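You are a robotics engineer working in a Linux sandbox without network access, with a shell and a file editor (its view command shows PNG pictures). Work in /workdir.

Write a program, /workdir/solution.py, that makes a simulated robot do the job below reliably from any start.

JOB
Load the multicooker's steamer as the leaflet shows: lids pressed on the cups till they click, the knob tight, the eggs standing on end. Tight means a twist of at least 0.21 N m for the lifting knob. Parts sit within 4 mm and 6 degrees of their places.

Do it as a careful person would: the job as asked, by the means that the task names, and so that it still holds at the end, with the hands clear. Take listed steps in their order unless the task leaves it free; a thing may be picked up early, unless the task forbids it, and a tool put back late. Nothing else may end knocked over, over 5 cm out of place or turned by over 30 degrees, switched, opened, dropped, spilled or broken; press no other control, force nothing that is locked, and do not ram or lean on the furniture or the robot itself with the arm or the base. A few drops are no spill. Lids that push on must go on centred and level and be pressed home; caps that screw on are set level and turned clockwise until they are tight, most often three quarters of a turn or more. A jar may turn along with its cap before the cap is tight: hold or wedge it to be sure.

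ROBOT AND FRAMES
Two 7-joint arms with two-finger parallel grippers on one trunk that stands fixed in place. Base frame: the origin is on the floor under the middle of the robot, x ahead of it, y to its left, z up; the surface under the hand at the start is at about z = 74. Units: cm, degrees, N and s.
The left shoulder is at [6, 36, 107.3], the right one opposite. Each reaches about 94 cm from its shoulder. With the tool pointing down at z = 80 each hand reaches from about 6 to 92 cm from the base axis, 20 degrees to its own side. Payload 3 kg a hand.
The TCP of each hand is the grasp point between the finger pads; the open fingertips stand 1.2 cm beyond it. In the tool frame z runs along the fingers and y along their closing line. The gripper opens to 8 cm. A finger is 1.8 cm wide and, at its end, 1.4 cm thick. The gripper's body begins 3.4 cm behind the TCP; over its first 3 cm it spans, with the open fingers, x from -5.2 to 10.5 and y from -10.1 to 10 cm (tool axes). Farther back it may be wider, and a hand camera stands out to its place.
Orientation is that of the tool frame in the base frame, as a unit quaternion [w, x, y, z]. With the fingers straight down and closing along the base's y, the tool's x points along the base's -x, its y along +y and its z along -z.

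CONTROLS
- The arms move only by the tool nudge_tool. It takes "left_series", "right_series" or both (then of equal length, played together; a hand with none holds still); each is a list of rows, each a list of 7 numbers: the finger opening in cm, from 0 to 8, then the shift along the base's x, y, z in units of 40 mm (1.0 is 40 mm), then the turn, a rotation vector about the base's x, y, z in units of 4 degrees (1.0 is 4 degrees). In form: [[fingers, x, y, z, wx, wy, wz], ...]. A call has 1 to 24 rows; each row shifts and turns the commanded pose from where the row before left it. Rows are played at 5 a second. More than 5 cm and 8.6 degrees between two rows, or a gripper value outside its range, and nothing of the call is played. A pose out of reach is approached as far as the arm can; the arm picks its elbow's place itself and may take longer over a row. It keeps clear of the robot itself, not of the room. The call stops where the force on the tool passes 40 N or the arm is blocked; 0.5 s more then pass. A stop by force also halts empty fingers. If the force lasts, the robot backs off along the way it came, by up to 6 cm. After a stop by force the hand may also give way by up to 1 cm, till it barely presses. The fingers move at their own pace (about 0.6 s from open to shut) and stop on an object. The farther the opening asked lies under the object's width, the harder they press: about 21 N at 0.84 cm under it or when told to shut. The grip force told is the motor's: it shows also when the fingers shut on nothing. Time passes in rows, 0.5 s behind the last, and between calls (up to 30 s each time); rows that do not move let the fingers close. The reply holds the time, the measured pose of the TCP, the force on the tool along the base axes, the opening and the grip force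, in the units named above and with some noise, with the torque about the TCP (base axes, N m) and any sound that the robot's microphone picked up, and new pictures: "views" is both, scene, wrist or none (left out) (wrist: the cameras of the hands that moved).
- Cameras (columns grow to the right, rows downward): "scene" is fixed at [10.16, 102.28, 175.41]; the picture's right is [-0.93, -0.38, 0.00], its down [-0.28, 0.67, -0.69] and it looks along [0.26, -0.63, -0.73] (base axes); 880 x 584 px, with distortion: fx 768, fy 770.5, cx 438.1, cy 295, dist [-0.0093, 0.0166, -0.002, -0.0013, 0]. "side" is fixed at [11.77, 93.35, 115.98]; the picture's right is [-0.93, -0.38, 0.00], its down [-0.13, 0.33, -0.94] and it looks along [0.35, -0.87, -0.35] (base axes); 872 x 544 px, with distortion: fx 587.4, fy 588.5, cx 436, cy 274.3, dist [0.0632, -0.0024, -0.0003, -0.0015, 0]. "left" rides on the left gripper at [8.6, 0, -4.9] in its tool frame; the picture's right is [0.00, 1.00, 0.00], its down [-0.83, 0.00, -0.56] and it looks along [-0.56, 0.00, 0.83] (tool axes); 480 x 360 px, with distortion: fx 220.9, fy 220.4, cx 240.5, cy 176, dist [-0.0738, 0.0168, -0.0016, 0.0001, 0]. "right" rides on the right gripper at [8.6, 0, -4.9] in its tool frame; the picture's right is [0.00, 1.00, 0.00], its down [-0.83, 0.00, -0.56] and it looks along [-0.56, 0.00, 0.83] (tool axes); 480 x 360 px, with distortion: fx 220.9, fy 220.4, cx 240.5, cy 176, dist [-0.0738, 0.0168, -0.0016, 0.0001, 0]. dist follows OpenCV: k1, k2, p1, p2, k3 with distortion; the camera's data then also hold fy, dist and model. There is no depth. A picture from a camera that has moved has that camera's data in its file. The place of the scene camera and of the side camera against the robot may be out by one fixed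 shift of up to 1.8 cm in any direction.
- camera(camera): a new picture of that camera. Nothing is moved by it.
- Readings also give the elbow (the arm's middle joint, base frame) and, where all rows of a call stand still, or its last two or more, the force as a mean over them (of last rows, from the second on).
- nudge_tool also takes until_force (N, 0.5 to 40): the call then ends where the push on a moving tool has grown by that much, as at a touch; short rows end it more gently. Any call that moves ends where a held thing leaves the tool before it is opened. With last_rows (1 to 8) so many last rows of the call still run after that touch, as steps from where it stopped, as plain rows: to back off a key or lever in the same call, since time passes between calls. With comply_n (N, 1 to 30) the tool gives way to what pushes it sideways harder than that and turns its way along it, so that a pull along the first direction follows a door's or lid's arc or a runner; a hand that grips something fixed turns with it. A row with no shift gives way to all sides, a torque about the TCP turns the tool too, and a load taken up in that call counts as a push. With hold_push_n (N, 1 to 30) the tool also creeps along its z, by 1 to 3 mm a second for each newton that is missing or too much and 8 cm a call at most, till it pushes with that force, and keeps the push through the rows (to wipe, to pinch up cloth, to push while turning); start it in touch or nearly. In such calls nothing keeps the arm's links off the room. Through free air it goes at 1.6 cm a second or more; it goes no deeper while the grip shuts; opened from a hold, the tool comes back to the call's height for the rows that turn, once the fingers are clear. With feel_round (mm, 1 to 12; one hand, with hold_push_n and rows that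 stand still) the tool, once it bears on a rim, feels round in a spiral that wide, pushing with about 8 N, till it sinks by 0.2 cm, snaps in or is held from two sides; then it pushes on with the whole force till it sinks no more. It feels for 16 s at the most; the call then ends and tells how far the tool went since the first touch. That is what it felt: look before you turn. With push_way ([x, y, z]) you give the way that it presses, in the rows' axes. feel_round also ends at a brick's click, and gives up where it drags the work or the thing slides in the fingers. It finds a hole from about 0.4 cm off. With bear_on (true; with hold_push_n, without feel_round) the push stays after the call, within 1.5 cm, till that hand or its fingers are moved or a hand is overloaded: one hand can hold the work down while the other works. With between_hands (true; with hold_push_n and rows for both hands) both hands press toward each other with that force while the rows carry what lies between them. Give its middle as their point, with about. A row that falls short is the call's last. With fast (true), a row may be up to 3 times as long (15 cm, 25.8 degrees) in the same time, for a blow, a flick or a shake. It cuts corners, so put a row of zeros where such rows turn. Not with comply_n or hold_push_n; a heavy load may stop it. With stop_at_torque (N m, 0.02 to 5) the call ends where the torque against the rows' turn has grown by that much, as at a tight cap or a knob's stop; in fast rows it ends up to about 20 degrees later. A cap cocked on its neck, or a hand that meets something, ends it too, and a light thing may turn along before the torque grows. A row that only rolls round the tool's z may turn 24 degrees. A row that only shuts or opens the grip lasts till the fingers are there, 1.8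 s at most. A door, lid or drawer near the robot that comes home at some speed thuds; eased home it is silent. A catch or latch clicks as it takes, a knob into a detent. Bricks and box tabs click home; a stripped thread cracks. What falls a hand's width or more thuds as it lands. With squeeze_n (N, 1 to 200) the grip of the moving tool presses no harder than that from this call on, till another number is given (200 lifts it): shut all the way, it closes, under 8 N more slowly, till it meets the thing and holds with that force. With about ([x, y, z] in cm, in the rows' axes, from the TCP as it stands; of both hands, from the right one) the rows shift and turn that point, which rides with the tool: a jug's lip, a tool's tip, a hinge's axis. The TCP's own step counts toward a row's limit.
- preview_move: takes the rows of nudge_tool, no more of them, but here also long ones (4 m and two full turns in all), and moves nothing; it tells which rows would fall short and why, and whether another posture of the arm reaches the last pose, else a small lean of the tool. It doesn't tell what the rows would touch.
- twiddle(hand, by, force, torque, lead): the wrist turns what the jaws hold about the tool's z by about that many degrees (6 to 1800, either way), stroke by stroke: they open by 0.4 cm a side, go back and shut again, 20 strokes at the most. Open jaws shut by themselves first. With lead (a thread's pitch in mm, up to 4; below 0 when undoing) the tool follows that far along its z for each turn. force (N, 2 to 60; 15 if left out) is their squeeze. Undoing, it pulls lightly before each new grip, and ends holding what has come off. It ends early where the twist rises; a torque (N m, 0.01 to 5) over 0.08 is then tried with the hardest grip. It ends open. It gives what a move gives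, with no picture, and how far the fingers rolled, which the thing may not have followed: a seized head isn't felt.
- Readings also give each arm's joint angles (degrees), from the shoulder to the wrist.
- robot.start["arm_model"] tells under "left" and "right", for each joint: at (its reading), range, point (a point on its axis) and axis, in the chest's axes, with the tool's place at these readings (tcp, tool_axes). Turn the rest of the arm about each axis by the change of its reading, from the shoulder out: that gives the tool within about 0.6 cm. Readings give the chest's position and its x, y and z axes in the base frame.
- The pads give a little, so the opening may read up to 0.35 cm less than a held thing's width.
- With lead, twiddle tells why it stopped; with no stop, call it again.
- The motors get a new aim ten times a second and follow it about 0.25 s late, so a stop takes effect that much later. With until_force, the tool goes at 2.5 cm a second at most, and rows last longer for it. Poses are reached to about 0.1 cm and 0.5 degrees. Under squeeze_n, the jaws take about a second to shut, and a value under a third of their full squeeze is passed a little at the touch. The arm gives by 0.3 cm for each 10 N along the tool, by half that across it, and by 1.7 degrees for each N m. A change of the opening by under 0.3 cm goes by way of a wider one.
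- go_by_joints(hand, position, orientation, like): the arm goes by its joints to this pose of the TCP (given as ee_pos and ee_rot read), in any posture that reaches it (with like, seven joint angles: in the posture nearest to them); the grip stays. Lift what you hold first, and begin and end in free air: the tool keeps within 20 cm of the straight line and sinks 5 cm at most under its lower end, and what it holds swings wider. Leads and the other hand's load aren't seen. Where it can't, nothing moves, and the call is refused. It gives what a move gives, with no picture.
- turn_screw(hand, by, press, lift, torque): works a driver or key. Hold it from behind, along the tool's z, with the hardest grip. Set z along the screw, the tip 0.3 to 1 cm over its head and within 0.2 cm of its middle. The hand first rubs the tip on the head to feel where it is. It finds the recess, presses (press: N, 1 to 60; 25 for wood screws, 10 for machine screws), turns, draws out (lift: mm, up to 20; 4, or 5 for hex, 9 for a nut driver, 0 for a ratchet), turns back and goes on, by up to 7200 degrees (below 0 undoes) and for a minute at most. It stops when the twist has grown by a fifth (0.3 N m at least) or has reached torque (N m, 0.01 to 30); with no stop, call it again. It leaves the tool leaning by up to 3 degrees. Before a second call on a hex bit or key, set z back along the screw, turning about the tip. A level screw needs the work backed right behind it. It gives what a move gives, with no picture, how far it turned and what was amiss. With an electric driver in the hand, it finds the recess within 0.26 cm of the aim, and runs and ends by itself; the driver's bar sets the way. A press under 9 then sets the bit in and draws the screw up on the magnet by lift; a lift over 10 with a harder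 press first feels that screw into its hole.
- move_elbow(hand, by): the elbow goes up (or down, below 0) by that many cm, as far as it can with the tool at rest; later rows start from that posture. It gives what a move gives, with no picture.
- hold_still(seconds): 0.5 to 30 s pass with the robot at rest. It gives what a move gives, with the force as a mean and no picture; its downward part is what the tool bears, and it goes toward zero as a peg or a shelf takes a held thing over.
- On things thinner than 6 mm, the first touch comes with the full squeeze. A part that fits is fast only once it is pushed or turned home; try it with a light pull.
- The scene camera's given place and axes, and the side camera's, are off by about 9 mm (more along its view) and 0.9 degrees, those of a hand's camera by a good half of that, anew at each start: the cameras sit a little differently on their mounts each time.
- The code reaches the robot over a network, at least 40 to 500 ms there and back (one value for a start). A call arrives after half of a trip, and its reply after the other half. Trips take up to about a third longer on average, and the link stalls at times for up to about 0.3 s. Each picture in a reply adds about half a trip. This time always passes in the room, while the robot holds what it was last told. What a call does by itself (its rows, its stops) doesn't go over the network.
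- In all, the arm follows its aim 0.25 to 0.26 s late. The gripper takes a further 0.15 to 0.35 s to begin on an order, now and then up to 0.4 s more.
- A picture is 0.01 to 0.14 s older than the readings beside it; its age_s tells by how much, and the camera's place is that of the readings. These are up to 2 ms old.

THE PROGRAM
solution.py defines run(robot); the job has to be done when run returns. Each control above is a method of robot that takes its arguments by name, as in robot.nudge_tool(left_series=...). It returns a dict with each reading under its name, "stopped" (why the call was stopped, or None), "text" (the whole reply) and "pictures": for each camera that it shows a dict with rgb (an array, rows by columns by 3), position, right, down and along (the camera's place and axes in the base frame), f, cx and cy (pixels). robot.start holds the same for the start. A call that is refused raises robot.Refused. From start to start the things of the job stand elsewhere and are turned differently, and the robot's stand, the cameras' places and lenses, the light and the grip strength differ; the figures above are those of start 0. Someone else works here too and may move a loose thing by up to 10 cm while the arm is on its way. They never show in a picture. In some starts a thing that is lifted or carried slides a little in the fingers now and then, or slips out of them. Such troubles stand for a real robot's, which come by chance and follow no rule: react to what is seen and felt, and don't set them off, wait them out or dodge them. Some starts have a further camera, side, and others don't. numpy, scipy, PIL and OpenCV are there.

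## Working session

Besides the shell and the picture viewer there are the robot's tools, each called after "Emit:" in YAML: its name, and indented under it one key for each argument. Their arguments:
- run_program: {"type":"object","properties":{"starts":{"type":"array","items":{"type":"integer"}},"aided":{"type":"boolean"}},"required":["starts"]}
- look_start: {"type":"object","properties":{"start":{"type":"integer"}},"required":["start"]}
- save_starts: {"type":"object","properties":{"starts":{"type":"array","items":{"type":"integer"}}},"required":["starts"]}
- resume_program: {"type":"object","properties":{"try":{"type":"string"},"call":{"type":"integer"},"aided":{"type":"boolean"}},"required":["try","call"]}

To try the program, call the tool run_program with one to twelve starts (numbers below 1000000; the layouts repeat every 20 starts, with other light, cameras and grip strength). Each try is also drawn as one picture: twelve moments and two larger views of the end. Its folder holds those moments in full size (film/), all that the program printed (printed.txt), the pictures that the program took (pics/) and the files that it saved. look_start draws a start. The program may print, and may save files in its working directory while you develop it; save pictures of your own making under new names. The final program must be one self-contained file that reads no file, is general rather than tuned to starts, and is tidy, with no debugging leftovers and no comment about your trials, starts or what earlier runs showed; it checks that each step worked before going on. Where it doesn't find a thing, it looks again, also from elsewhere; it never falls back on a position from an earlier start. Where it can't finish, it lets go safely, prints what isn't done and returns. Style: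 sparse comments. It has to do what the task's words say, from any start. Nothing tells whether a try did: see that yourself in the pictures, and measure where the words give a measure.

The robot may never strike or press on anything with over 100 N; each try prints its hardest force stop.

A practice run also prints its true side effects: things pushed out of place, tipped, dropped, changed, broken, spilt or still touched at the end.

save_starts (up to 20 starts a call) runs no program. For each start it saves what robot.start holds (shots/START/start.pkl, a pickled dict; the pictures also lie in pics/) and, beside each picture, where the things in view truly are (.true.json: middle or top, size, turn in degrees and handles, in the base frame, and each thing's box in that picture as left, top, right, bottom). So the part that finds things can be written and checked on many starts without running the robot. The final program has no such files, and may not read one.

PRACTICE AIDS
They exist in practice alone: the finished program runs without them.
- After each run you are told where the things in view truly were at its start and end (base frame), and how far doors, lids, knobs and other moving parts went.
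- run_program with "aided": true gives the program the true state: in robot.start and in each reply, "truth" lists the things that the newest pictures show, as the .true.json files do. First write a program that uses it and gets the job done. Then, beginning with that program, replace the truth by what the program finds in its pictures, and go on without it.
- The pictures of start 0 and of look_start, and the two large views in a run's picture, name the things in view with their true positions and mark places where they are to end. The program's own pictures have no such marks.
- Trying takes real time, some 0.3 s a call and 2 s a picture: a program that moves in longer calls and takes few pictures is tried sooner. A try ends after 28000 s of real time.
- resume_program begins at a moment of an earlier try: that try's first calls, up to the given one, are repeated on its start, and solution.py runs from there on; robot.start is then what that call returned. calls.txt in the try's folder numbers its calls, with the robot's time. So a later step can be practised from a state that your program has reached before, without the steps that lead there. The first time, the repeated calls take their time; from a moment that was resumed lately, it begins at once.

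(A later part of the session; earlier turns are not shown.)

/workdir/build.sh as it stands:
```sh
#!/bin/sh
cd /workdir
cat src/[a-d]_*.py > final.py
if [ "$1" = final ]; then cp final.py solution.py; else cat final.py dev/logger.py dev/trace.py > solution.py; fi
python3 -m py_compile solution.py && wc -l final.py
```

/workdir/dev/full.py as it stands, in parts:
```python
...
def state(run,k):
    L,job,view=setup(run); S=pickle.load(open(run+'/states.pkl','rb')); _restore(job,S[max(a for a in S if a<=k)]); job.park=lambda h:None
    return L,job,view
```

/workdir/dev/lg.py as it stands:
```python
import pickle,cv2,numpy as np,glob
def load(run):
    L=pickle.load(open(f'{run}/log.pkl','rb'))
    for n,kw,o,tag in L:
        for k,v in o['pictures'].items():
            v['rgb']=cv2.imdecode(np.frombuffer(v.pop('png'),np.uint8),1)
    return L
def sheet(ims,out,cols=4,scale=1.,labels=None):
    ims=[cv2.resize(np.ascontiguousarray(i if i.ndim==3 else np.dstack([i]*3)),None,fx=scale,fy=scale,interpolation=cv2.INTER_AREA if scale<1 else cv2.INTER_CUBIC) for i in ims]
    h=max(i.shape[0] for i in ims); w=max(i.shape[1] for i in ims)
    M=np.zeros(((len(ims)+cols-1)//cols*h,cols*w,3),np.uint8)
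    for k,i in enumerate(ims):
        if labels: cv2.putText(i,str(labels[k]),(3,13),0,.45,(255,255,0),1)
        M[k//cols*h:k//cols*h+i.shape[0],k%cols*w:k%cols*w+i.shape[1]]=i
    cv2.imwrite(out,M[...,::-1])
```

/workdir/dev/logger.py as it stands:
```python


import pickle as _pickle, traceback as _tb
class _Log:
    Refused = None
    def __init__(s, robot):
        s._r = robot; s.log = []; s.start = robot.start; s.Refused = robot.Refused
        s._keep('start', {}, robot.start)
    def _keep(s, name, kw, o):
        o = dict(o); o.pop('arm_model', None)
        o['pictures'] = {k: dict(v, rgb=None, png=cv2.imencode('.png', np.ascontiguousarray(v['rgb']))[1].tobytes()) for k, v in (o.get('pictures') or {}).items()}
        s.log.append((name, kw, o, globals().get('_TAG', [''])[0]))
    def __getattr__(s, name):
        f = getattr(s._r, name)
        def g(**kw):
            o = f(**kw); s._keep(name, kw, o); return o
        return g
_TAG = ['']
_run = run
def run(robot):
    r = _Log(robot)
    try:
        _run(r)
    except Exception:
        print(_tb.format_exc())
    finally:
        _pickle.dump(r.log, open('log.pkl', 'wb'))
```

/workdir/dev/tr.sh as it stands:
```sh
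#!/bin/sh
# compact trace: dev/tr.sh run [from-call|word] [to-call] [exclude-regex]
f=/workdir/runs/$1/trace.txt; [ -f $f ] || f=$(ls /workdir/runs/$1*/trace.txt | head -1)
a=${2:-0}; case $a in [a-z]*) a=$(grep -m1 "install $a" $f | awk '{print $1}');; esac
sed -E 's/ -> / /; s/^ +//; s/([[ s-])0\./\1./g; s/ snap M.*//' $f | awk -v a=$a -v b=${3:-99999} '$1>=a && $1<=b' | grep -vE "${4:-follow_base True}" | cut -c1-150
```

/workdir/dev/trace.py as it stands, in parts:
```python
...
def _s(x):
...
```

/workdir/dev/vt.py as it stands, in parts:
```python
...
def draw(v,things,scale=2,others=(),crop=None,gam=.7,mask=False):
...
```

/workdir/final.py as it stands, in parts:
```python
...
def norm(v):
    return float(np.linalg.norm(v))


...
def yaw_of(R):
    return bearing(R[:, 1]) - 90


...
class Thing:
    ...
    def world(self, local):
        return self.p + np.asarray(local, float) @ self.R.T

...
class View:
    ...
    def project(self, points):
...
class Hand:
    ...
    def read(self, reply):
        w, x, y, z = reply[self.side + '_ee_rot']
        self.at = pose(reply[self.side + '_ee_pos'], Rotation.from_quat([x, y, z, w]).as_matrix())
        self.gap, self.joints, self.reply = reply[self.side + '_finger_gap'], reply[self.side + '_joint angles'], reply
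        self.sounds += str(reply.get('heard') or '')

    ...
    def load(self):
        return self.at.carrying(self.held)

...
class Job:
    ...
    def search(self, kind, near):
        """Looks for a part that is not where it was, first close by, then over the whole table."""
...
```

Emit:
run_program:
  starts: [0,1,2,3]
  aided: true

```text
start 0: the program ran to its end; ended at 144 s after 56 calls; force stops 0; side effects: st egg3 broken; st egg4 broken; st egg5 broken; picture: runs/025_start0/film.png
truly, at the start (base frame, cm): steamer base middle [49.8, 4.0, 79.7], turned -41.0 degrees; pudding cup middle [29.7, 19.4, 76.1], turned 39.0 degrees; pudding cup middle [35.5, 52.2, 76.1], turned -6.0 degrees; pudding cup middle [32.2, 40.8, 76.1], turned 28.0 degrees; pudding cup middle [37.2, 30.2, 76.1], turned -125.0 degrees; spacer sleeve middle [54.5, 47.0, 77.4], turned 78.0 degrees; egg rack middle [52.5, 33.6, 75.0], turned -91.0 degrees; brown egg middle [45.6, -18.7, 77.5], turned -91.0 degrees; brown egg middle [45.5, -25.5, 77.5], turned -91.0 degrees; brown egg middle [45.4, -32.3, 77.5], turned -91.0 degrees; brown egg middle [52.4, -18.8, 77.5], turned -91.0 degrees; brown egg middle [52.3, -25.6, 77.5], turned -91.0 degrees; brown egg middle [52.2, -32.4, 77.5], turned -91.0 degrees; cup lid middle [26.5, -12.5, 75.1], turned -19.0 degrees; cup lid middle [28.9, -22.5, 75.1], turned -120.0 degrees; cup lid middle [29.5, 4.5, 75.1], turned 147.0 degrees
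truly, at the end (base frame, cm): steamer base middle [49.8, 4.0, 79.7], turned -41.0 degrees; pudding cup middle [29.7, 19.4, 76.1], turned 39.0 degrees; pudding cup middle [35.5, 52.2, 76.1], turned -6.0 degrees; pudding cup middle [32.2, 40.8, 76.1], turned 28.0 degrees; pudding cup middle [37.2, 30.2, 76.1], turned -125.0 degrees; spacer sleeve middle [54.5, 47.0, 77.4], turned 78.0 degrees; egg rack middle [52.5, 33.6, 75.0], turned -91.0 degrees; brown egg middle [48.1, -46.0, 76.8], turned -91.0 degrees; brown egg middle [35.6, -44.4, 76.8], turned -91.0 degrees; brown egg middle [60.0, -43.9, 76.8], turned -92.0 degrees; brown egg middle [-854.8, 999.8, -5997.2], turned -92.0 degrees; brown egg middle [-855.4, 1101.5, -5997.6], turned -111.0 degrees; brown egg middle [-855.9, 1201.6, -5997.8], turned -116.0 degrees; cup lid middle [26.5, -12.5, 75.1], turned -19.0 degrees; cup lid middle [28.9, -22.5, 75.1], turned -120.0 degrees; cup lid middle [29.5, 4.5, 75.1], turned 147.0 degrees
6 eggs
h 1.13 gap 4.31 [ 48. -46.  74.] heard  ([48.1, -46.0, 76.8], 0)
h 1.73 gap 4.29 [ 36. -44.  74.] heard  ([35.6, -44.4, 76.8], 0)
h 2.33 gap 4.29 [ 60. -44.  74.] heard  ([60.0, -43.9, 76.8], 0)
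h 2.73 gap 4.27 [ 46. -58.  74.] heard crash ([48.1, -46.0, 76.8], 0)
h 3.13 gap 4.31 [ 58. -56.  74.] heard crash ([60.0, -43.9, 76.8], 0)
h 3.53 gap 4.26 [ 34. -56.  74.] heard crash ([35.6, -44.4, 76.8], 0)

start 1: the program ran to its end; ended at 158 s after 71 calls; force stops 0; side effects: st egg4 broken; st egg5 broken; picture: runs/025_start1/film.png
truly, at the start (base frame, cm): steamer base middle [51.7, 8.8, 79.7], turned -85.0 degrees; pudding cup middle [35.8, 18.8, 76.1], turned 156.0 degrees; pudding cup middle [35.7, 53.8, 76.1], turned 92.0 degrees; pudding cup middle [35.6, 35.6, 76.1], turned 29.0 degrees; pudding cup middle [37.7, 44.7, 76.1], turned -102.0 degrees; spacer sleeve middle [25.9, 34.1, 77.4], turned -28.0 degrees; egg rack middle [55.4, 35.5, 75.0], turned 139.0 degrees; brown egg middle [52.2, -7.8, 77.5], turned -102.0 degrees; brown egg middle [50.9, -14.5, 77.5], turned -102.0 degrees; brown egg middle [49.5, -21.1, 77.5], turned -102.0 degrees; brown egg middle [58.9, -9.2, 77.5], turned -102.0 degrees; brown egg middle [57.5, -15.9, 77.5], turned -102.0 degrees; brown egg middle [56.2, -22.5, 77.5], turned -102.0 degrees; cup lid middle [29.9, -6.7, 75.1], turned -103.0 degrees; cup lid middle [29.3, -18.4, 75.1], turned -109.0 degrees; cup lid middle [33.6, 5.7, 75.1], turned 4.0 degrees
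truly, at the end (base frame, cm): steamer base middle [51.7, 8.8, 79.7], turned -85.0 degrees; pudding cup middle [35.8, 18.8, 76.1], turned 156.0 degrees; pudding cup middle [35.7, 53.8, 76.1], turned 92.0 degrees; pudding cup middle [35.6, 35.6, 76.1], turned 29.0 degrees; pudding cup middle [37.7, 44.7, 76.1], turned -102.0 degrees; spacer sleeve middle [25.9, 34.1, 77.4], turned -28.0 degrees; egg rack middle [55.4, 35.5, 75.0], turned 139.0 degrees; brown egg middle [48.0, -46.1, 76.8], turned -101.0 degrees; brown egg middle [46.0, -34.0, 76.8], turned -102.0 degrees; brown egg middle [35.8, -44.1, 76.8], turned -101.0 degrees; brown egg middle [59.9, -44.1, 76.8], turned -101.0 degrees; brown egg middle [-855.4, 1104.6, -5997.2], turned -102.0 degrees; brown egg middle [-855.5, 1204.7, -5997.2], turned -101.0 degrees; cup lid middle [29.9, -6.7, 75.1], turned -103.0 degrees; cup lid middle [29.3, -18.4, 75.1], turned -109.0 degrees; cup lid middle [33.6, 5.7, 75.1], turned 4.0 degrees
6 eggs
h 1.13 gap 4.32 [ 48. -46.  74.] heard  ([48.0, -46.1, 76.8], 0)
h 1.73 gap 4.28 [ 46. -34.  74.] heard  ([46.0, -34.0, 76.8], 0)
h 2.33 gap 4.31 [ 36. -44.  74.] heard  ([35.8, -44.1, 76.8], 0)
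h 2.73 gap 4.32 [ 60. -44.  74.] heard  ([59.9, -44.1, 76.8], 0)
h 3.13 gap 4.30 [ 46. -58.  74.] heard crash ([48.0, -46.1, 76.8], 0)
h 3.53 gap 4.31 [ 58. -56.  74.] heard crash ([59.9, -44.1, 76.8], 0)

start 2: the program ran to its end; ended at 169 s after 66 calls; force stops 0; side effects: st egg4 broken; st egg5 broken; picture: runs/025_start2/film.png
truly, at the start (base frame, cm): steamer base middle [49.6, 5.9, 79.7], turned -90.0 degrees; pudding cup middle [40.8, 47.6, 76.1], turned 49.0 degrees; pudding cup middle [31.9, 32.6, 76.1], turned 89.0 degrees; pudding cup middle [33.5, 7.9, 76.1], turned 120.0 degrees; pudding cup middle [33.0, 20.3, 76.1], turned -86.0 degrees; spacer sleeve middle [52.0, 19.3, 77.4], turned 33.0 degrees; egg rack middle [57.5, 38.9, 75.0], turned 81.0 degrees; brown egg middle [52.9, -17.7, 77.5], turned -59.0 degrees; brown egg middle [56.3, -23.5, 77.5], turned -59.0 degrees; brown egg middle [59.8, -29.4, 77.5], turned -59.0 degrees; brown egg middle [58.7, -14.2, 77.5], turned -59.0 degrees; brown egg middle [62.2, -20.1, 77.5], turned -59.0 degrees; brown egg middle [65.7, -25.9, 77.5], turned -59.0 degrees; cup lid middle [29.3, -3.8, 75.1], turned -139.0 degrees; cup lid middle [32.3, -16.2, 75.1], turned -72.0 degrees; cup lid middle [40.7, -9.5, 75.1], turned 0.0 degrees
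truly, at the end (base frame, cm): steamer base middle [49.6, 5.9, 79.7], turned -90.0 degrees; pudding cup middle [40.8, 47.6, 76.1], turned 49.0 degrees; pudding cup middle [31.9, 32.6, 76.1], turned 89.0 degrees; pudding cup middle [33.5, 7.9, 76.1], turned 120.0 degrees; pudding cup middle [33.0, 20.3, 76.1], turned -86.0 degrees; spacer sleeve middle [52.0, 19.3, 77.4], turned 33.0 degrees; egg rack middle [57.5, 38.9, 75.0], turned 81.0 degrees; brown egg middle [47.9, -46.0, 76.8], turned -59.0 degrees; brown egg middle [46.2, -34.0, 76.8], turned -59.0 degrees; brown egg middle [35.9, -44.0, 76.8], turned -59.0 degrees; brown egg middle [60.0, -44.0, 76.8], turned -59.0 degrees; brown egg middle [-850.0, 1100.0, -5997.2], turned -59.0 degrees; brown egg middle [-851.0, 1200.4, -5997.3], turned -80.0 degrees; cup lid middle [29.3, -3.8, 75.1], turned -139.0 degrees; cup lid middle [32.3, -16.2, 75.1], turned -72.0 degrees; cup lid middle [40.7, -9.5, 75.1], turned 0.0 degrees
6 eggs
h 1.00 gap 4.29 [ 48. -46.  74.] heard  ([47.9, -46.0, 76.8], 0)
h 1.60 gap 4.26 [ 46. -34.  74.] heard  ([46.2, -34.0, 76.8], 0)
h 2.20 gap 4.27 [ 36. -44.  74.] heard  ([35.9, -44.0, 76.8], 0)
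h 2.60 gap 4.29 [ 60. -44.  74.] heard  ([60.0, -44.0, 76.8], 0)
h 3.00 gap 4.33 [ 46. -58.  74.] heard crash ([47.9, -46.0, 76.8], 0)
h 3.40 gap 4.29 [ 58. -56.  74.] heard crash ([60.0, -44.0, 76.8], 0)

start 3: the program ran to its end; ended at 181 s after 74 calls; force stops 0; side effects: st egg4 broken; st egg5 broken; picture: runs/025_start3/film.png
truly, at the start (base frame, cm): steamer base middle [47.0, 11.1, 79.7], turned 89.0 degrees; pudding cup middle [29.6, 19.1, 76.1], turned -41.0 degrees; pudding cup middle [29.8, 43.7, 76.1], turned 132.0 degrees; pudding cup middle [46.3, 27.9, 76.1], turned 156.0 degrees; pudding cup middle [32.6, 34.8, 76.1], turned -65.0 degrees; spacer sleeve middle [41.0, 44.9, 77.4], turned -139.0 degrees; egg rack middle [61.3, 39.2, 75.0], turned 175.0 degrees; brown egg middle [48.8, -5.2, 77.5], turned -90.0 degrees; brown egg middle [48.9, -12.0, 77.5], turned -90.0 degrees; brown egg middle [49.0, -18.8, 77.5], turned -90.0 degrees; brown egg middle [55.6, -5.2, 77.5], turned -90.0 degrees; brown egg middle [55.7, -12.0, 77.5], turned -90.0 degrees; brown egg middle [55.8, -18.8, 77.5], turned -90.0 degrees; cup lid middle [34.7, -6.8, 75.1], turned 90.0 degrees; cup lid middle [26.7, -14.9, 75.1], turned -103.0 degrees; cup lid middle [31.0, 3.1, 75.1], turned -2.0 degrees
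truly, at the end (base frame, cm): steamer base middle [47.0, 11.1, 79.7], turned 89.0 degrees; pudding cup middle [29.6, 19.1, 76.1], turned -41.0 degrees; pudding cup middle [29.8, 43.7, 76.1], turned 132.0 degrees; pudding cup middle [46.3, 27.9, 76.1], turned 156.0 degrees; pudding cup middle [32.6, 34.8, 76.1], turned -65.0 degrees; spacer sleeve middle [41.0, 44.9, 77.4], turned -139.0 degrees; egg rack middle [61.3, 39.2, 75.0], turned 175.0 degrees; brown egg middle [48.0, -46.0, 76.8], turned -90.0 degrees; brown egg middle [46.0, -34.1, 76.8], turned -90.0 degrees; brown egg middle [36.0, -44.0, 76.8], turned -90.0 degrees; brown egg middle [60.0, -43.9, 76.8], turned -90.0 degrees; brown egg middle [-855.4, 1104.7, -5997.2], turned -90.0 degrees; brown egg middle [-855.5, 1204.7, -5997.2], turned -90.0 degrees; cup lid middle [34.7, -6.8, 75.1], turned 90.0 degrees; cup lid middle [26.7, -14.9, 75.1], turned -103.0 degrees; cup lid middle [31.0, 3.1, 75.1], turned -2.0 degrees
6 eggs
h 1.13 gap 4.27 [ 48. -46.  74.] heard  ([48.0, -46.0, 76.8], 0)
h 1.73 gap 4.33 [ 46. -34.  74.] heard  ([46.0, -34.1, 76.8], 0)
h 2.33 gap 4.30 [ 36. -44.  74.] heard  ([36.0, -44.0, 76.8], 0)
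h 2.73 gap 4.29 [ 60. -44.  74.] heard  ([60.0, -43.9, 76.8], 0)
h 3.13 gap 4.31 [ 46. -58.  74.] heard crash ([48.0, -46.0, 76.8], 0)
h 3.53 gap 4.29 [ 58. -56.  74.] heard crash ([60.0, -43.9, 76.8], 0)
```

```bash
cd /workdir && ./build.sh && dev/tr.sh 024_start53 egg 610 | cut -c1-140
```

```text
1568 final.py
334 examine 1v knob[33.34 -7.52 84.61] t0.9 s.60 off[-.07 -.05 .23]
334 install egg 1155s
335 route Plan(3.5 right egg grasp<57 -10 78 y60 p0> release<39 -5 85 y57 p0>) cpu10
337 spot egg[56.75 -10.31 74.65] s.75 ERR[-.05 .19 -.01] T0
341 pick egg[.07 .02 3.54] t179.4 gap 4.31
344 check_grip egg[.05 .04 3.49] t179.4 ERR[.05 .11 -.02] T0
348 seat True off[.16 -.01 .05]  M-.03
351 examine 1v egg[38.95 -4.66 81.40] t0.7 s.79 off[.01 .00 .07] ERR[-.14 .07 .04] T1
357 examine 3v egg[39.06 -4.76 81.45] t3.0 s.83 off[-.00 -.02 .12] ERR[-.15 .05 .09] T1
365 examine 5v egg[39.02 -4.77 81.46] t2.8 s.80 off[-.02 -.03 .13] ERR[-.16 .04 .10] T1
365 install egg 1251s
366 route Plan(4.4 right egg grasp<50 -13 78 y120 p0> release<34 -1 85 y117 p0>) cpu5
369 spot egg[50.27 -12.82 74.65] s.76 ERR[-.13 -.02 -.01] T0
374 pick egg[.03 .01 3.40] t179.6 gap 4.33
378 check_grip egg[.01 .02 3.31] t179.7 ERR[-.09 .13 -.05] T0
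383 seat True off[.10 .08 .04]  M-.02
386 examine 1v egg[33.75 -1.39 81.41] t0.6 s.84 off[.05 .03 .08] ERR[-.17 -.07 .05] T1
391 examine 3v egg[33.86 -1.48 81.42] t3.8 s.80 off[.04 .04 .08] ERR[-.18 -.05 .05] T1
397 examine 5v egg[33.90 -1.48 81.45] t4.3 s.79 off[.04 .04 .11] ERR[-.18 -.06 .08] T1
398 route Plan(4.7 right egg grasp<34 -1 85 y115 p4> release<34 -1 85 y117 p0>) cpu8
407 locate egg x1 egg[32.90 .55 82.76] t46.4 s.60 ERR[-.18 -.03 .52] T1 cpu13
407 spot egg[33.89 -1.44 81.42] t3.9 s.81 ERR[-.17 -.04 .06] T1 cpu13
414 pick egg[-.27 .06 3.55] t176.2 gap 4.31 cpu14
416 check_grip egg[-.28 .07 3.49] t176.2 ERR[-.00 -.04 .16] T1
420 seat True off[.19 .07 .20]  M0.06
423 examine 1v egg[33.71 -1.41 81.52] t0.2 s.83 off[.02 -.01 .19] ERR[-.20 -.11 .16] T1
428 examine 3v egg[33.88 -1.49 81.41] t4.9 s.80 off[.01 .07 .07] ERR[-.21 -.03 .04] T1
434 examine 5v egg[33.84 -1.49 81.43] t4.2 s.80 off[.01 .06 .09] ERR[-.21 -.04 .06] T1
435 route Plan(4.5 right egg grasp<34 -1 85 y115 p4> release<34 -1 85 y117 p0>) cpu9
444 locate egg x1 egg[35.21 -4.32 85.19] t95.5 s.58 ERR[.03 -.50 .72] T1 cpu8
444 spot egg[33.90 -1.42 81.41] t4.7 s.81 ERR[-.20 -.01 .04] T1 cpu8
449 pick egg[-.22 .06 3.39] t176.6 gap 4.36 cpu9
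451 check_grip egg[-.22 .07 3.39] t176.6 ERR[-.02 -.06 .10] T0
455 seat True off[.19 .05 .19]  M-.04
458 examine 1v egg[33.72 -1.40 81.52] t0.2 s.83 off[.05 -.01 .19] ERR[-.17 -.11 .16] T1
463 examine 3v egg[33.83 -1.47 81.43] t3.5 s.81 off[.04 .06 .09] ERR[-.18 -.04 .06] T1
471 examine 5v egg[33.81 -1.45 81.44] t2.9 s.80 off[.03 .05 .11] ERR[-.19 -.05 .08] T1
471 install egg 1572s
474 route Plan(4.7 left egg grasp<53 -19 78 y-30 p0> release<39 -11 85 y-63 p0>) cpu8
477 spot egg[52.80 -19.26 74.65] s.83 ERR[-.00 -.06 -.01] T0
481 pick egg[-.00 -.01 3.45] t179.7 gap 4.32
484 check_grip egg[-.18 -.02 5.23] t179.5 ERR[.18 -.11 -.24] T15
488 seat True off[.13 .07 -.13]  M0.02
491 examine 1v egg[38.77 -10.81 81.30] t0.7 s.76 off[.05 .14 -.03] ERR[.07 .03 -.16] T15
495 examine 3v egg[38.54 -11.52 81.51] t15.8 s.79 off[.01 .14 .07] ERR[.03 .03 -.06] T15
500 examine 5v egg[38.58 -11.50 81.50] t15.1 s.81 off[.01 .14 .07] ERR[.03 .03 -.06] T15
503 unwind left
504 route Plan(10.4 left egg grasp<39 -11 85 y-73 p9> release<39 -11 85 y-63 p22>) cpu7
514 locate egg x1 egg[39.03 -13.95 84.55] t82.2 s.50 ERR[.03 -.35 .64] T15 cpu10
514 spot egg[38.73 -11.41 81.64] t15.1 s.71 ERR[-.03 .13 .09] T15 cpu10
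520 pick egg[-1.21 -.18 3.09] t158.3 gap 4.35 cpu11
522 check_grip egg[-1.25 -.17 3.06] t158.2 ERR[.01 .02 .03] T2
526 seat True off[-.02 .05 .03]  M-.01
529 examine 1v egg[38.66 -10.89 81.36] t0.4 s.82 off[.01 -.01 .03] ERR[-.02 .00 -.00] T1
534 examine 3v egg[38.63 -10.88 81.31] t1.6 s.80 off[.03 -.03 -.02] ERR[-.01 -.02 -.05] T1
534 install egg 1777s
537 route Plan(4.5 right egg grasp<55 -25 78 y20 p0> release<28 -4 85 y177 p0>) cpu4
539 spot egg[55.22 -25.47 74.65] s.82 ERR[.02 .13 -.01] T0
546 pick egg[.04 -.00 3.51] t179.5 gap 4.35
550 check_grip egg[.01 .00 3.41] t179.6 ERR[.05 -.06 .02] T0
553 seat True off[.07 -.07 .07]  M-.02
556 examine 1v egg[28.29 -4.02 81.53] t0.4 s.72 off[-.03 -.02 .20] ERR[-.00 .10 .17] T1
562 examine 3v egg[28.43 -3.82 81.47] t5.6 s.71 off[-.11 -.02 .12] ERR[-.08 .09 .09] T1
570 examine 5v egg[28.39 -3.88 81.47] t4.6 s.74 off[-.11 -.04 .14] ERR[-.09 .08 .10] T1
573 route Plan(6.4 left egg grasp<28 -4 85 y-1 p-11> release<28 -4 85 y-3 p-8>) cpu4
583 locate egg x1 egg[29.62 -3.82 82.06] t28.6 s.64 ERR[-.02 .04 .35] T1 cpu7
583 spot egg[28.28 -4.19 81.36] t1.4 s.83 ERR[-.01 -.02 .00] T1 cpu7
591 pick egg[.45 -.03 3.48] t172.5 gap 4.36 cpu8
593 check_grip egg[.44 -.02 3.47] t172.5 ERR[-.01 .03 .03] T1
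598 seat True off[-.00 .02 .01]  M-.04
601 examine 1v egg[28.31 -4.16 81.34] t0.3 s.75 off[.01 .01 .01] ERR[.01 -.04 -.02] T1
605 examine 3v egg[28.33 -4.17 81.34] t0.5 s.82 off[.01 .00 .01] ERR[.01 -.05 -.02] T1
605 install egg 1988s
606 route Plan(4.4 left egg grasp<59 -17 78 y-50 p0> release<33 -14 85 y-123 p0>)
609 spot egg[59.13 -16.77 74.65] s.81 ERR[.03 -.07 -.01] T0
```

```bash
cd /workdir && grep -n "FORCED DROP" runs/024_start4[0-9]/trace.txt runs/024_start5*/trace.txt | grep -v "lid\[" | cut -c1-120; dev/tr.sh 024_start46 egg 380 | grep -B12 -A14 "RAISED" | cut -c1-140
```

```text
runs/024_start40/trace.txt:30:65 FORCED DROP cup[36.83 25.15 75.72] 8/49 heard 
runs/024_start40/trace.txt:122:239 FORCED DROP sleeve[47.03 7.27 84.71] 58/67 heard thud, thud
runs/024_start41/trace.txt:103:232 FORCED DROP sleeve[46.08 8.14 81.75] 45/60 heard 
runs/024_start41/trace.txt:140:322 FORCED DROP egg[55.65 -4.72 80.43] 13/59 heard crash
runs/024_start42/trace.txt:112:243 FORCED DROP sleeve[51.21 15.20 78.79] 13/38 heard 
runs/024_start42/trace.txt:136:294 FORCED DROP knob[47.65 1.28 85.84] 49/59 heard 
runs/024_start43/trace.txt:119:268 FORCED DROP rack[59.81 34.74 82.00] y0.0 16/45 heard 
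runs/024_start44/trace.txt:28:59 FORCED DROP cup[42.91 24.41 75.82] 6/45 heard 
runs/024_start44/trace.txt:119:229 FORCED DROP rack[57.52 21.38 83.29] y0.0 47/66 heard 
runs/024_start44/trace.txt:138:274 FORCED DROP knob[52.37 -2.46 78.45] 32/66 heard 
runs/024_start45/trace.txt:100:230 FORCED DROP sleeve[43.83 5.07 83.41] 53/66 heard thud, thud
runs/024_start46/trace.txt:109:220 FORCED DROP sleeve[47.99 39.50 75.98] 8/53 heard 
runs/024_start46/trace.txt:178:391 FORCED DROP egg[65.19 -3.22 78.03] 15/54 heard crash
runs/024_start47/trace.txt:114:236 FORCED DROP knob[43.05 -18.86 75.84] 8/69 heard 
runs/024_start47/trace.txt:181:403 FORCED DROP egg[49.95 -12.05 77.82] 16/56 heard crash
runs/024_start48/trace.txt:97:214 FORCED DROP sleeve[44.26 36.43 75.89] 13/68 heard 
runs/024_start48/trace.txt:113:253 FORCED DROP rack[56.57 14.92 85.45] y0.0 40/59 heard 
runs/024_start49/trace.txt:33:85 FORCED DROP cup[34.08 18.16 75.87] 27/60 heard 
runs/024_start49/trace.txt:127:288 FORCED DROP knob[28.55 -25.43 76.54] 14/32 heard 
runs/024_start51/trace.txt:24:60 FORCED DROP cup[37.28 4.85 78.19] 24/51 heard 
runs/024_start53/trace.txt:95:219 FORCED DROP sleeve[34.23 -2.62 80.67] 31/46 heard 
runs/024_start53/trace.txt:124:301 FORCED DROP knob[36.22 -28.79 77.81] 18/60 heard 
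runs/024_start53/trace.txt:229:616 FORCED DROP egg[40.76 -25.69 77.87] 19/55 heard crash
```

```bash
cd /workdir && grep -h "examine -> [35]v egg" runs/02[234]*/trace.txt | python3 -c "
import sys,re,collections
D=collections.defaultdict(list)
for l in sys.stdin:
    m=re.search(r'-> (\d)v egg\[.*?\](?: t(\S+))? s(\S+) .* T(\d+)',l)
    if m: D[(m[1],int(m[4]))].append(float(m[2] or 0))
for k in sorted(D): v=sorted(D[k]); print(k,len(v),v if len(v)<14 else (v[len(v)//2],v[-12:]))
"; grep -h "calibrate ->" runs/024*/trace.txt | cut -c1-200
```

```text
('3', 0) 101 (1.1, [1.8, 1.9, 1.9, 1.9, 2.0, 2.2, 2.7, 2.7, 2.9, 3.1, 4.8, 6.5])
('3', 1) 18 (1.6, [1.5, 1.5, 1.6, 1.6, 2.4, 2.6, 2.7, 3.0, 3.5, 3.8, 4.9, 5.6])
('3', 2) 2 [2.2, 2.7]
('3', 3) 3 [2.9, 3.3, 3.5]
('3', 4) 2 [2.9, 4.3]
('3', 5) 2 [1.7, 3.8]
('3', 15) 1 [15.8]
('3', 23) 1 [22.7]
('5', 0) 1 [3.7]
('5', 1) 5 [2.8, 2.9, 4.2, 4.3, 4.6]
('5', 3) 1 [3.8]
('5', 4) 1 [4.4]
('5', 15) 1 [15.1]
('5', 23) 1 [22.6]
26 calibrate -> None base[49.81 4.04 73.97] y138.5 ERR[0.01 -0.06 -0.03] T0 y-0.5 [-0.04  0.08  0.78 -0.4  -0.02  0.5 ] [-0.48  0.3  -0.29  0.14 -0.68 -0.2 ]
26 calibrate -> None base[51.69 8.79 74.01] y95.3 ERR[-0.01 -0.01 0.01] T0 y0.3 [-0.73  0.08 -0.94 -0.03  0.11  0.35] [-0.17 -0.06 -0.38 -0.43 -0.15  0.4 ] cpu5
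26 calibrate -> None base[49.62 5.95 74.02] y89.7 ERR[0.02 0.05 0.02] T0 y-0.3 [-0.37 -0.41 -0.35 -0.71 -0.01 -0.1 ] [ 0.4  -0.19 -0.94  0.17 -0.04 -0.26] cpu3
45 calibrate -> None base[54.16 17.62 74.00] y85.7 ERR[0.06 0.02 0.00] T0 y-0.3 [-0.4  -0.08  0.17 -0.64  0.68 -0.07] [ 0.25  0.34  1.14 -0.07  0.44 -0.16] cpu18
27 calibrate -> None base[62.62 9.86 74.04] y25.0 ERR[0.02 -0.04 0.04] T0 y0.0 [-0.09  0.07 -0.55  0.03 -0.61  0.05] [ 0.29 -0.13 -0.21 -0.09 -0.    0.25] cpu5
27 calibrate -> None base[48.47 4.67 73.97] y88.7 ERR[-0.03 -0.03 -0.03] T0 y-0.3 [ 0.2   0.21 -0.63 -0.29 -0.02  0.08] [ 0.44 -0.13 -0.6   0.14 -0.05 -0.09] cpu5
26 calibrate -> None base[60.20 15.64 74.05] y51.1 ERR[-0.00 -0.06 0.05] T0 y0.1 [ 0.56 -0.12 -0.02 -0.48  0.11 -0.26] [-0.47 -0.22  0.34  0.43  0.55 -0.25] cpu5
26 calibrate -> None base[57.61 18.23 74.02] y174.5 ERR[0.01 0.03 0.02] T0 y-0.5 [-0.35  0.43 -0.35 -0.16  0.3   0.51] [ 0.47  0.23  0.14  0.12 -0.03  0.21] cpu3
26 calibrate -> None base[54.68 2.76 74.01] y0.3 ERR[-0.02 -0.04 0.01] T0 y0.3 [ 0.38  0.23  0.6   0.08  0.22 -0.18] [ 0.33 -0.29  0.29 -0.08  0.55  0.28] cpu4
26 calibrate -> None base[54.85 0.03 74.01] y78.2 ERR[-0.05 0.03 0.01] T0 y0.2 [-0.63  0.46 -0.27 -0.02 -0.23  0.09] [ 0.09  0.15 -0.49  0.69 -0.26  0.32] cpu5
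27 calibrate -> None base[52.13 5.46 74.01] y142.0 ERR[-0.07 -0.04 0.01] T0 y0.0 [ 0.11 -0.07  1.05  0.16  0.18  0.6 ] [-0.26 -0.1  -1.11  0.06  0.28  0.39] cpu5
27 calibrate -> None base[33.48 -7.40 73.98] y86.8 ERR[-0.02 -0.00 -0.02] T0 y-0.2 [ 0.29  0.65 -0.73  0.04  0.1   0.52] [ 0.05  0.26  0.32 -0.13 -0.03 -0.34] cpu3
```

```bash
cd /workdir && dev/tr.sh 024_start49 knob 420 | cut -c1-150 | head -70; cat runs/024_start49/printed.txt
```

```text
275 follow_base False s.55 ERR[-.00 .05 .01] T0 y0.2
275 examine 1v rack[54.78 .02 82.40] t0.1 y78.6 s.70 off[-.02 -.03 -.01] ERR[-.02 .02 .00] T0 y0.6
275 install knob 764s
279 route Plan(9.3 right knob grasp<26 -38 78 y0 p30> release<32 -6 78 y60 p30>) cpu3
281 spot knob[26.53 -37.56 74.01] s.55
286 pick knob[-1.83 -.01 3.09] t150.0 gap 3.13
286 set_down right, knob[31.88 -5.55 74.01]
288 FORCED DROP knob[28.55 -25.43 76.54] 14/32 heard 
288 set_down RAISED Mishap('the knob slipped out of the fingers (forced)')
290 search knob, [ 28.55 -25.43  78.74]
294 locate knob x1 knob[28.39 -28.90 74.89] t73.0 s.54 cpu28
294 examine 2v knob[54.80 .05 84.41] off[.00 .00 .00]
295 search RAISED Mishap('the right arm fell short')
297 search knob, [54.8   .05 74.01]
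302 unwind right
305 locate knob x1 knob[55.23 -4.69 75.99] t98.8 s.49 cpu83
305 examine 2v knob[54.87 -.07 84.37] t0.3 s.07 off[.07 -.13 -.04]
309 locate knob x0  cpu17
311 locate knob x1 knob[55.23 -4.69 75.98] t98.8 s.49 cpu216
311 examine 3v knob[54.82 -.07 85.21] t0.5 s.07 off[.01 -.10 .79]
316 locate knob x0  cpu18
321 locate knob x0  cpu7
321 locate knob x1 knob[62.71 65.89 76.31] t69.8 s.47 cpu1225
323 unwind right
324 route Plan(11.7 left knob grasp<66 66 78 y1 p30> release<53 26 78 y-90 p-40>)
330 locate knob x0  cpu4
330 locate knob x0 
330 search knob, [64.78 65.92 77.07]
334 locate knob x0  cpu5
334 examine 2v knob[54.80 .05 84.41] off[.00 .00 .00]
336 locate knob x0  cpu18
336 examine 3v knob[54.80 .05 84.41] off[.00 .00 .00]
341 locate knob x0  cpu5
341 locate knob x1 knob[25.45 12.91 83.58] t69.9 s.45 cpu481
341 spot RAISED Mishap('the knob was not where it had been')
341 review 
345 locate knob x0 
345 locate knob x1 knob[25.43 18.77 83.56] t69.8 s.48 cpu430
347 unwind left
358 route Plan(4.1 right knob grasp<22 19 85 y178 p0> release<30 8 76 y90 p-0>) cpu6
366 locate knob x0  cpu3
366 locate knob x0 
366 search knob, [23.37 18.84 84.33]
370 locate knob x0  cpu20
370 examine 2v knob[54.80 .05 84.41] off[.00 .00 .00]
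371 search RAISED Mishap('the right arm fell short')
371 search knob, [54.8   .05 74.01]
375 locate knob x1 knob[54.97 -4.71 76.03] t100.2 s.52 cpu59
375 examine 2v knob[54.97 .07 84.42] t1.1 s.11 off[.13 .01 .00]
379 locate knob x0  cpu15
381 locate knob x1 knob[60.83 -3.06 75.53] t88.5 s.46 cpu148
381 examine 3v knob[54.86 .10 84.41] t0.3 s.08 off[.05 .04 -.00]
386 locate knob x0  cpu9
391 locate knob x0  cpu5
391 locate knob x1 knob[25.36 -.24 83.50] t69.9 s.52 cpu1181
393 route Plan(7.7 right knob grasp<22 -0 85 y-0 p-60> release<32 -6 78 y60 p10>) cpu5
400 locate knob x0  cpu4
400 locate knob x0 
400 search knob, [23.3  -.23 84.26]
410 locate knob x0  cpu26
410 examine 2v knob[54.80 .05 84.41] off[.00 .00 .00]
412 locate knob x1 knob[25.45 -25.47 74.01] s.44 cpu72
412 examine 3v knob[54.80 .05 85.21] off[.00 .00 .80]
412 spot RAISED Mishap('the knob was not where it had been')
415 route Plan(2.1 left knob grasp<25 -25 78 y-80 p0> release<55 0 88 y-42 p0>)
418 locate knob x0 
418 search knob, [ 25.45 -25.47  76.21]
Trying again: the cup slipped out of the fingers (forced).
Trying again: the lid slipped out of the fingers (forced).
Trying again: the knob slipped out of the fingers (forced).
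Trying again: the right arm fell short.
Trying again: the knob was not where it had been.
Trying again: the right arm fell short.
Trying again: the knob was not where it had been.
Trying again: the left arm fell short.
Trying again: the right arm fell short.
Trying again: the right arm fell short.
Trying again: the right arm fell short.
Trying again: the right arm fell short.
Trying again: the right arm fell short.
Trying again: the right arm fell short.
Trying again: the right arm fell short.
Giving up: the knob could not be put in its place.
Not done: 6 egg(s) not in place, 1 knob(s) not in place, knob not tight.
```

```bash
cd /workdir && cat > /tmp/b.py <<'EOF'
import sys
exec(open('dev/full.py').read())
run=sys.argv[1]
L=load('runs/'+run)
for r in sys.argv[2:]:
    a,b=map(int,r.split('-'))
    for k in range(a,min(b+1,len(L))):
        n,kw,o,tag=L[k]
        if n=='preview_move': print(k,n,o['text'][:200]); continue
        for side in ('left','right'):
            if side+'_series' in kw or kw.get('hand')==side:
                rows=np.array(kw.get(side+'_series',[[0]*7]))
                w,x,y,z=o[side+'_ee_rot']; R=Rotation.from_quat([x,y,z,w]).as_matrix()
                t=[l for l in o['text'].split('\n') if 'short' in l or 'reach' in l]
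                print(k,n[:5],side[0],len(rows),np.round(rows[:,1:4].sum(0)*4),_s(Thing('tool',o[side+'_ee_pos'],R)),np.round(o[side+'_joint angles']),(o['stopped'] or '')[:50],t and t[0][:110])
    print()
EOF
cp /tmp/b.py dev/j.py; python3 dev/j.py 024_start49 291-297 368-372; tail -25 runs/024_start49/trace.txt | cut -c1-150
```

```text
291 nudge r 5 [0. 0. 4.] <29 -25 92 y25 p20> [ -5. -28.  34. 166.  17.  60. -13.]  []
292 nudge r 1 [0. 0. 0.] <29 -25 92 y25 p20> [ -5. -28.  34. 166.  17.  60. -13.]  []
293 nudge r 13 [-0.  1.  2.] <29 -24 94 y75 p25> [  5. -33.  36. 167.   2.  60. -44.]  []
294 nudge r 1 [0. 0. 0.] <29 -24 94 y75 p25> [  5. -33.  36. 167.   2.  60. -44.]  []
295 nudge r 18 [  4. -10.  -9.] <31 -29 90 y100 p-0> [ -41.  -98.   84.  174.   85.   99. -134.]  right hand out of reach, approached as far as the arm can: row 9 (row 9: the arm would meet the robot's body; 
296 nudge r 2 [0. 0. 0.] <31 -29 90 y100 p-0> [ -41.  -98.   84.  174.   85.   99. -134.]  []
297 nudge r 5 [0. 0. 7.] <31 -29 96 y100 p-1> [ -42.  -90.   64.  171.   65.   95. -133.]  []

368 nudge r 1 [0. 0. 0.] <24 19 92 y73 p20> [ 54.  29.  21. 102. -10.  72.   6.]  []
369 nudge r 13 [ 2. -4.  1.] <26 15 93 y122 p5> [ 42.  14.  28. 124. -15.  48. -42.]  []
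370 nudge r 1 [0. 0. 0.] <26 15 93 y122 p5> [ 42.  14.  28. 124. -15.  48. -42.]  []
371 nudge r 23 [-7.  2. 10.] <22 16 99 y66 p11> [ 48.  12.  26. 116.  -4.  64.  10.]  right hand out of reach, approached as far as the arm can: row 13 (row 13: the arm would meet the other arm; s
372 nudge r 17 [ 33. -16.  -7.] <55 0 92 y37 p20> [29. 33.  9. 92. -5. 75.  2.]  []

 519 route -> None cpu6
 520 review 
  526 locate -> knob x0 
  526 locate -> knob x1 knob[25.37 19.12 83.56] t69.4 s0.51 cpu424
  528 unwind -> right
 540 route -> Plan(4.2 right knob grasp<22 19 85 y-180 p0> release<30 8 76 y90 p-0>) cpu5
   548 locate -> knob x0  cpu4
   548 locate -> knob x0 
   548 search knob, [23.32 19.11 84.34]
    553 locate -> knob x0  cpu24
    553 examine -> 2v knob[54.80 0.05 84.41] off[0.00 0.00 0.00]
   554 search RAISED Mishap('the right arm fell short')
 554 search knob, [54.8   0.05 74.01]
  558 locate -> knob x1 knob[54.38 -4.90 77.73] t103.3 s0.53 cpu75
  558 examine -> 2v knob[54.78 0.01 84.39] t0.5 s0.05 off[-0.03 -0.05 -0.02]
  562 locate -> knob x0  cpu17
  565 unwind -> right
  568 locate -> knob x1 knob[55.18 -4.69 76.03] t100.1 s0.53 cpu158
  568 examine -> 3v knob[54.78 0.01 84.38] t0.5 s0.01 off[-0.03 -0.05 -0.03]
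  573 locate -> knob x0  cpu15
  578 locate -> knob x0  cpu7
  578 locate -> knob x1 knob[25.50 45.54 83.63] t68.9 s0.46 cpu1026
578 install RAISED Mishap('the knob could not be put in its place')
578 finish 
 581 unwind -> right
```

```bash
cd /workdir && cat dev/vt.py | head -60; python3 - <<'EOF'
exec(open('/workdir/dev/full.py').read())
L,job,view=state('runs/023_start20',10000)
ks=[k for k in range(len(L)) if L[k][2].get('pictures')]
print(job.tray.p, yaw_of(job.tray.R))
best=[]
for k in ks[-60:]:
    v=view(k); uv=v.project(job.tray.p[None]); d=norm(v.eye-job.tray.p)
    if 60<uv[0,0]<420 and 40<uv[0,1]<300: best.append((k,round(d),np.round(v.eye)))
print(best)
EOF
```

```text
import sys,time; sys.path.insert(0,'dev')
from lg import *
exec(''.join(open(f).read() for f in sorted(glob.glob('src/[ab]_*.py'))))
def survey(run):
    L=load(run); M={h:np.zeros(6) for h in('left','right')}
    V=[View(o,h,M[h],np.float32([4.48,.28,-.31])) for h in M for n,kw,o,t in L[1:5]]
    T={}
    for n,kw,o,t in L:
        for th in o.get('truth',[]): T[th['name'],tuple(th['centre'])]=th
    return V,list(T.values())
KIND={'steamer base':'base','pudding cup':'cup','spacer sleeve':'sleeve','egg rack':'rack','brown egg':'egg','cup lid':'lid'}
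def true_things(T):
    out=[]
    for t in T:
        k=KIND.get(t['name'])
        if k:
            a=Thing(k,[0,0,0],spin(t['yaw'])@turn([0,t['tilt'],0])); out.append(a.moved(np.array(t['centre'])-a.middle))
    return out
def draw(v,things,scale=2,others=(),crop=None,gam=.7,mask=False):
    im=(255*(v.rgb/255)**gam)
    if mask: im=im*(.6+.4*v.clear[...,None])+(1-v.clear[...,None])*[60,0,0]
    im=cv2.resize(im.clip(0,255).astype(np.uint8),None,fx=scale,fy=scale,interpolation=cv2.INTER_CUBIC)
    for t in things:
        P,uv,n=v.contour(t,[o for o in others if o is not t])
        for u in uv:
            if abs(u).max()<2000: cv2.circle(im,tuple(int(round(a*16)) for a in (u+.5)*scale-.5),8,(0,255,0),-1,cv2.LINE_8,4)
    if crop is not None:
        c=(v.project(np.array(crop[0],float))*scale).astype(int); w=crop[1]
        im=np.pad(im,((w,w),(w,w),(0,0))); c=np.clip(c,0,[480*scale,360*scale]).astype(int); im=im[c[1]:c[1]+2*w,c[0]:c[0]+2*w]
    return im
RUNS=sorted(glob.glob('runs/01[34]_*'))
[ 49.   -25.    74.01] 87.0
[(133, 35, array([46.,  6., 89.])), (139, 37, array([46.,  6., 94.])), (144, 25, array([ 29., -22.,  89.])), (172, 39, array([36.,  8., 89.])), (178, 41, array([36.,  8., 94.])), (192, 44, array([43., 10., 99.])), (199, 42, array([43., 10., 96.])), (216, 44, array([ 41.,   8., 102.])), (220, 30, array([ 27., -39.,  90.])), (244, 17, array([ 46., -24.,  91.])), (247, 10, array([ 46., -24.,  84.])), (271, 18, array([ 44., -27.,  91.])), (274, 11, array([ 44., -27.,  84.])), (290, 47, array([42., 18., 93.])), (296, 18, array([ 46., -31.,  91.])), (299, 12, array([ 46., -31.,  84.])), (305, 39, array([50.,  8., 94.])), (312, 41, array([50.,  7., 98.])), (324, 20, array([ 44., -34.,  91.])), (327, 14, array([ 44., -34.,  84.])), (350, 22, array([ 36.,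 -35.,  89.])), (353, 18, array([ 37., -35.,  82.])), (370, 20, array([ 44., -34.,  91.])), (373, 14, array([ 44., -34.,  84.])), (389, 40, array([33.,  6., 93.]))]
```

```bash
cd /workdir && python3 - <<'EOF'
exec(open('/workdir/dev/full.py').read())
from PIL import Image
L,job,view=state('runs/023_start20',10000)
ims=[]
for k in (353,373,327,220):
    v=view(k); im=draw(v,[],scale=1.5)
    for z,c in ((2,(0,255,0)),(0,(255,0,0))):
        t=np.linspace(-1,1,25)
        P=np.vstack([np.c_[10.3*t,6.9*s+0*t,z+0*t] for s in(-1,1)]+[np.c_[10.3*s+0*t,6.9*t,z+0*t] for s in(-1,1)])
        for u in v.project(job.tray.world(P)):
            if abs(u).max()<2000: cv2.circle(im,tuple(int(a*1.5) for a in u),1,c,-1)
    ims.append(im)
Image.fromarray(np.vstack([np.hstack(ims[:2]),np.hstack(ims[2:])])).save('view/tray.png')
EOF
```

```text
(no output)
```

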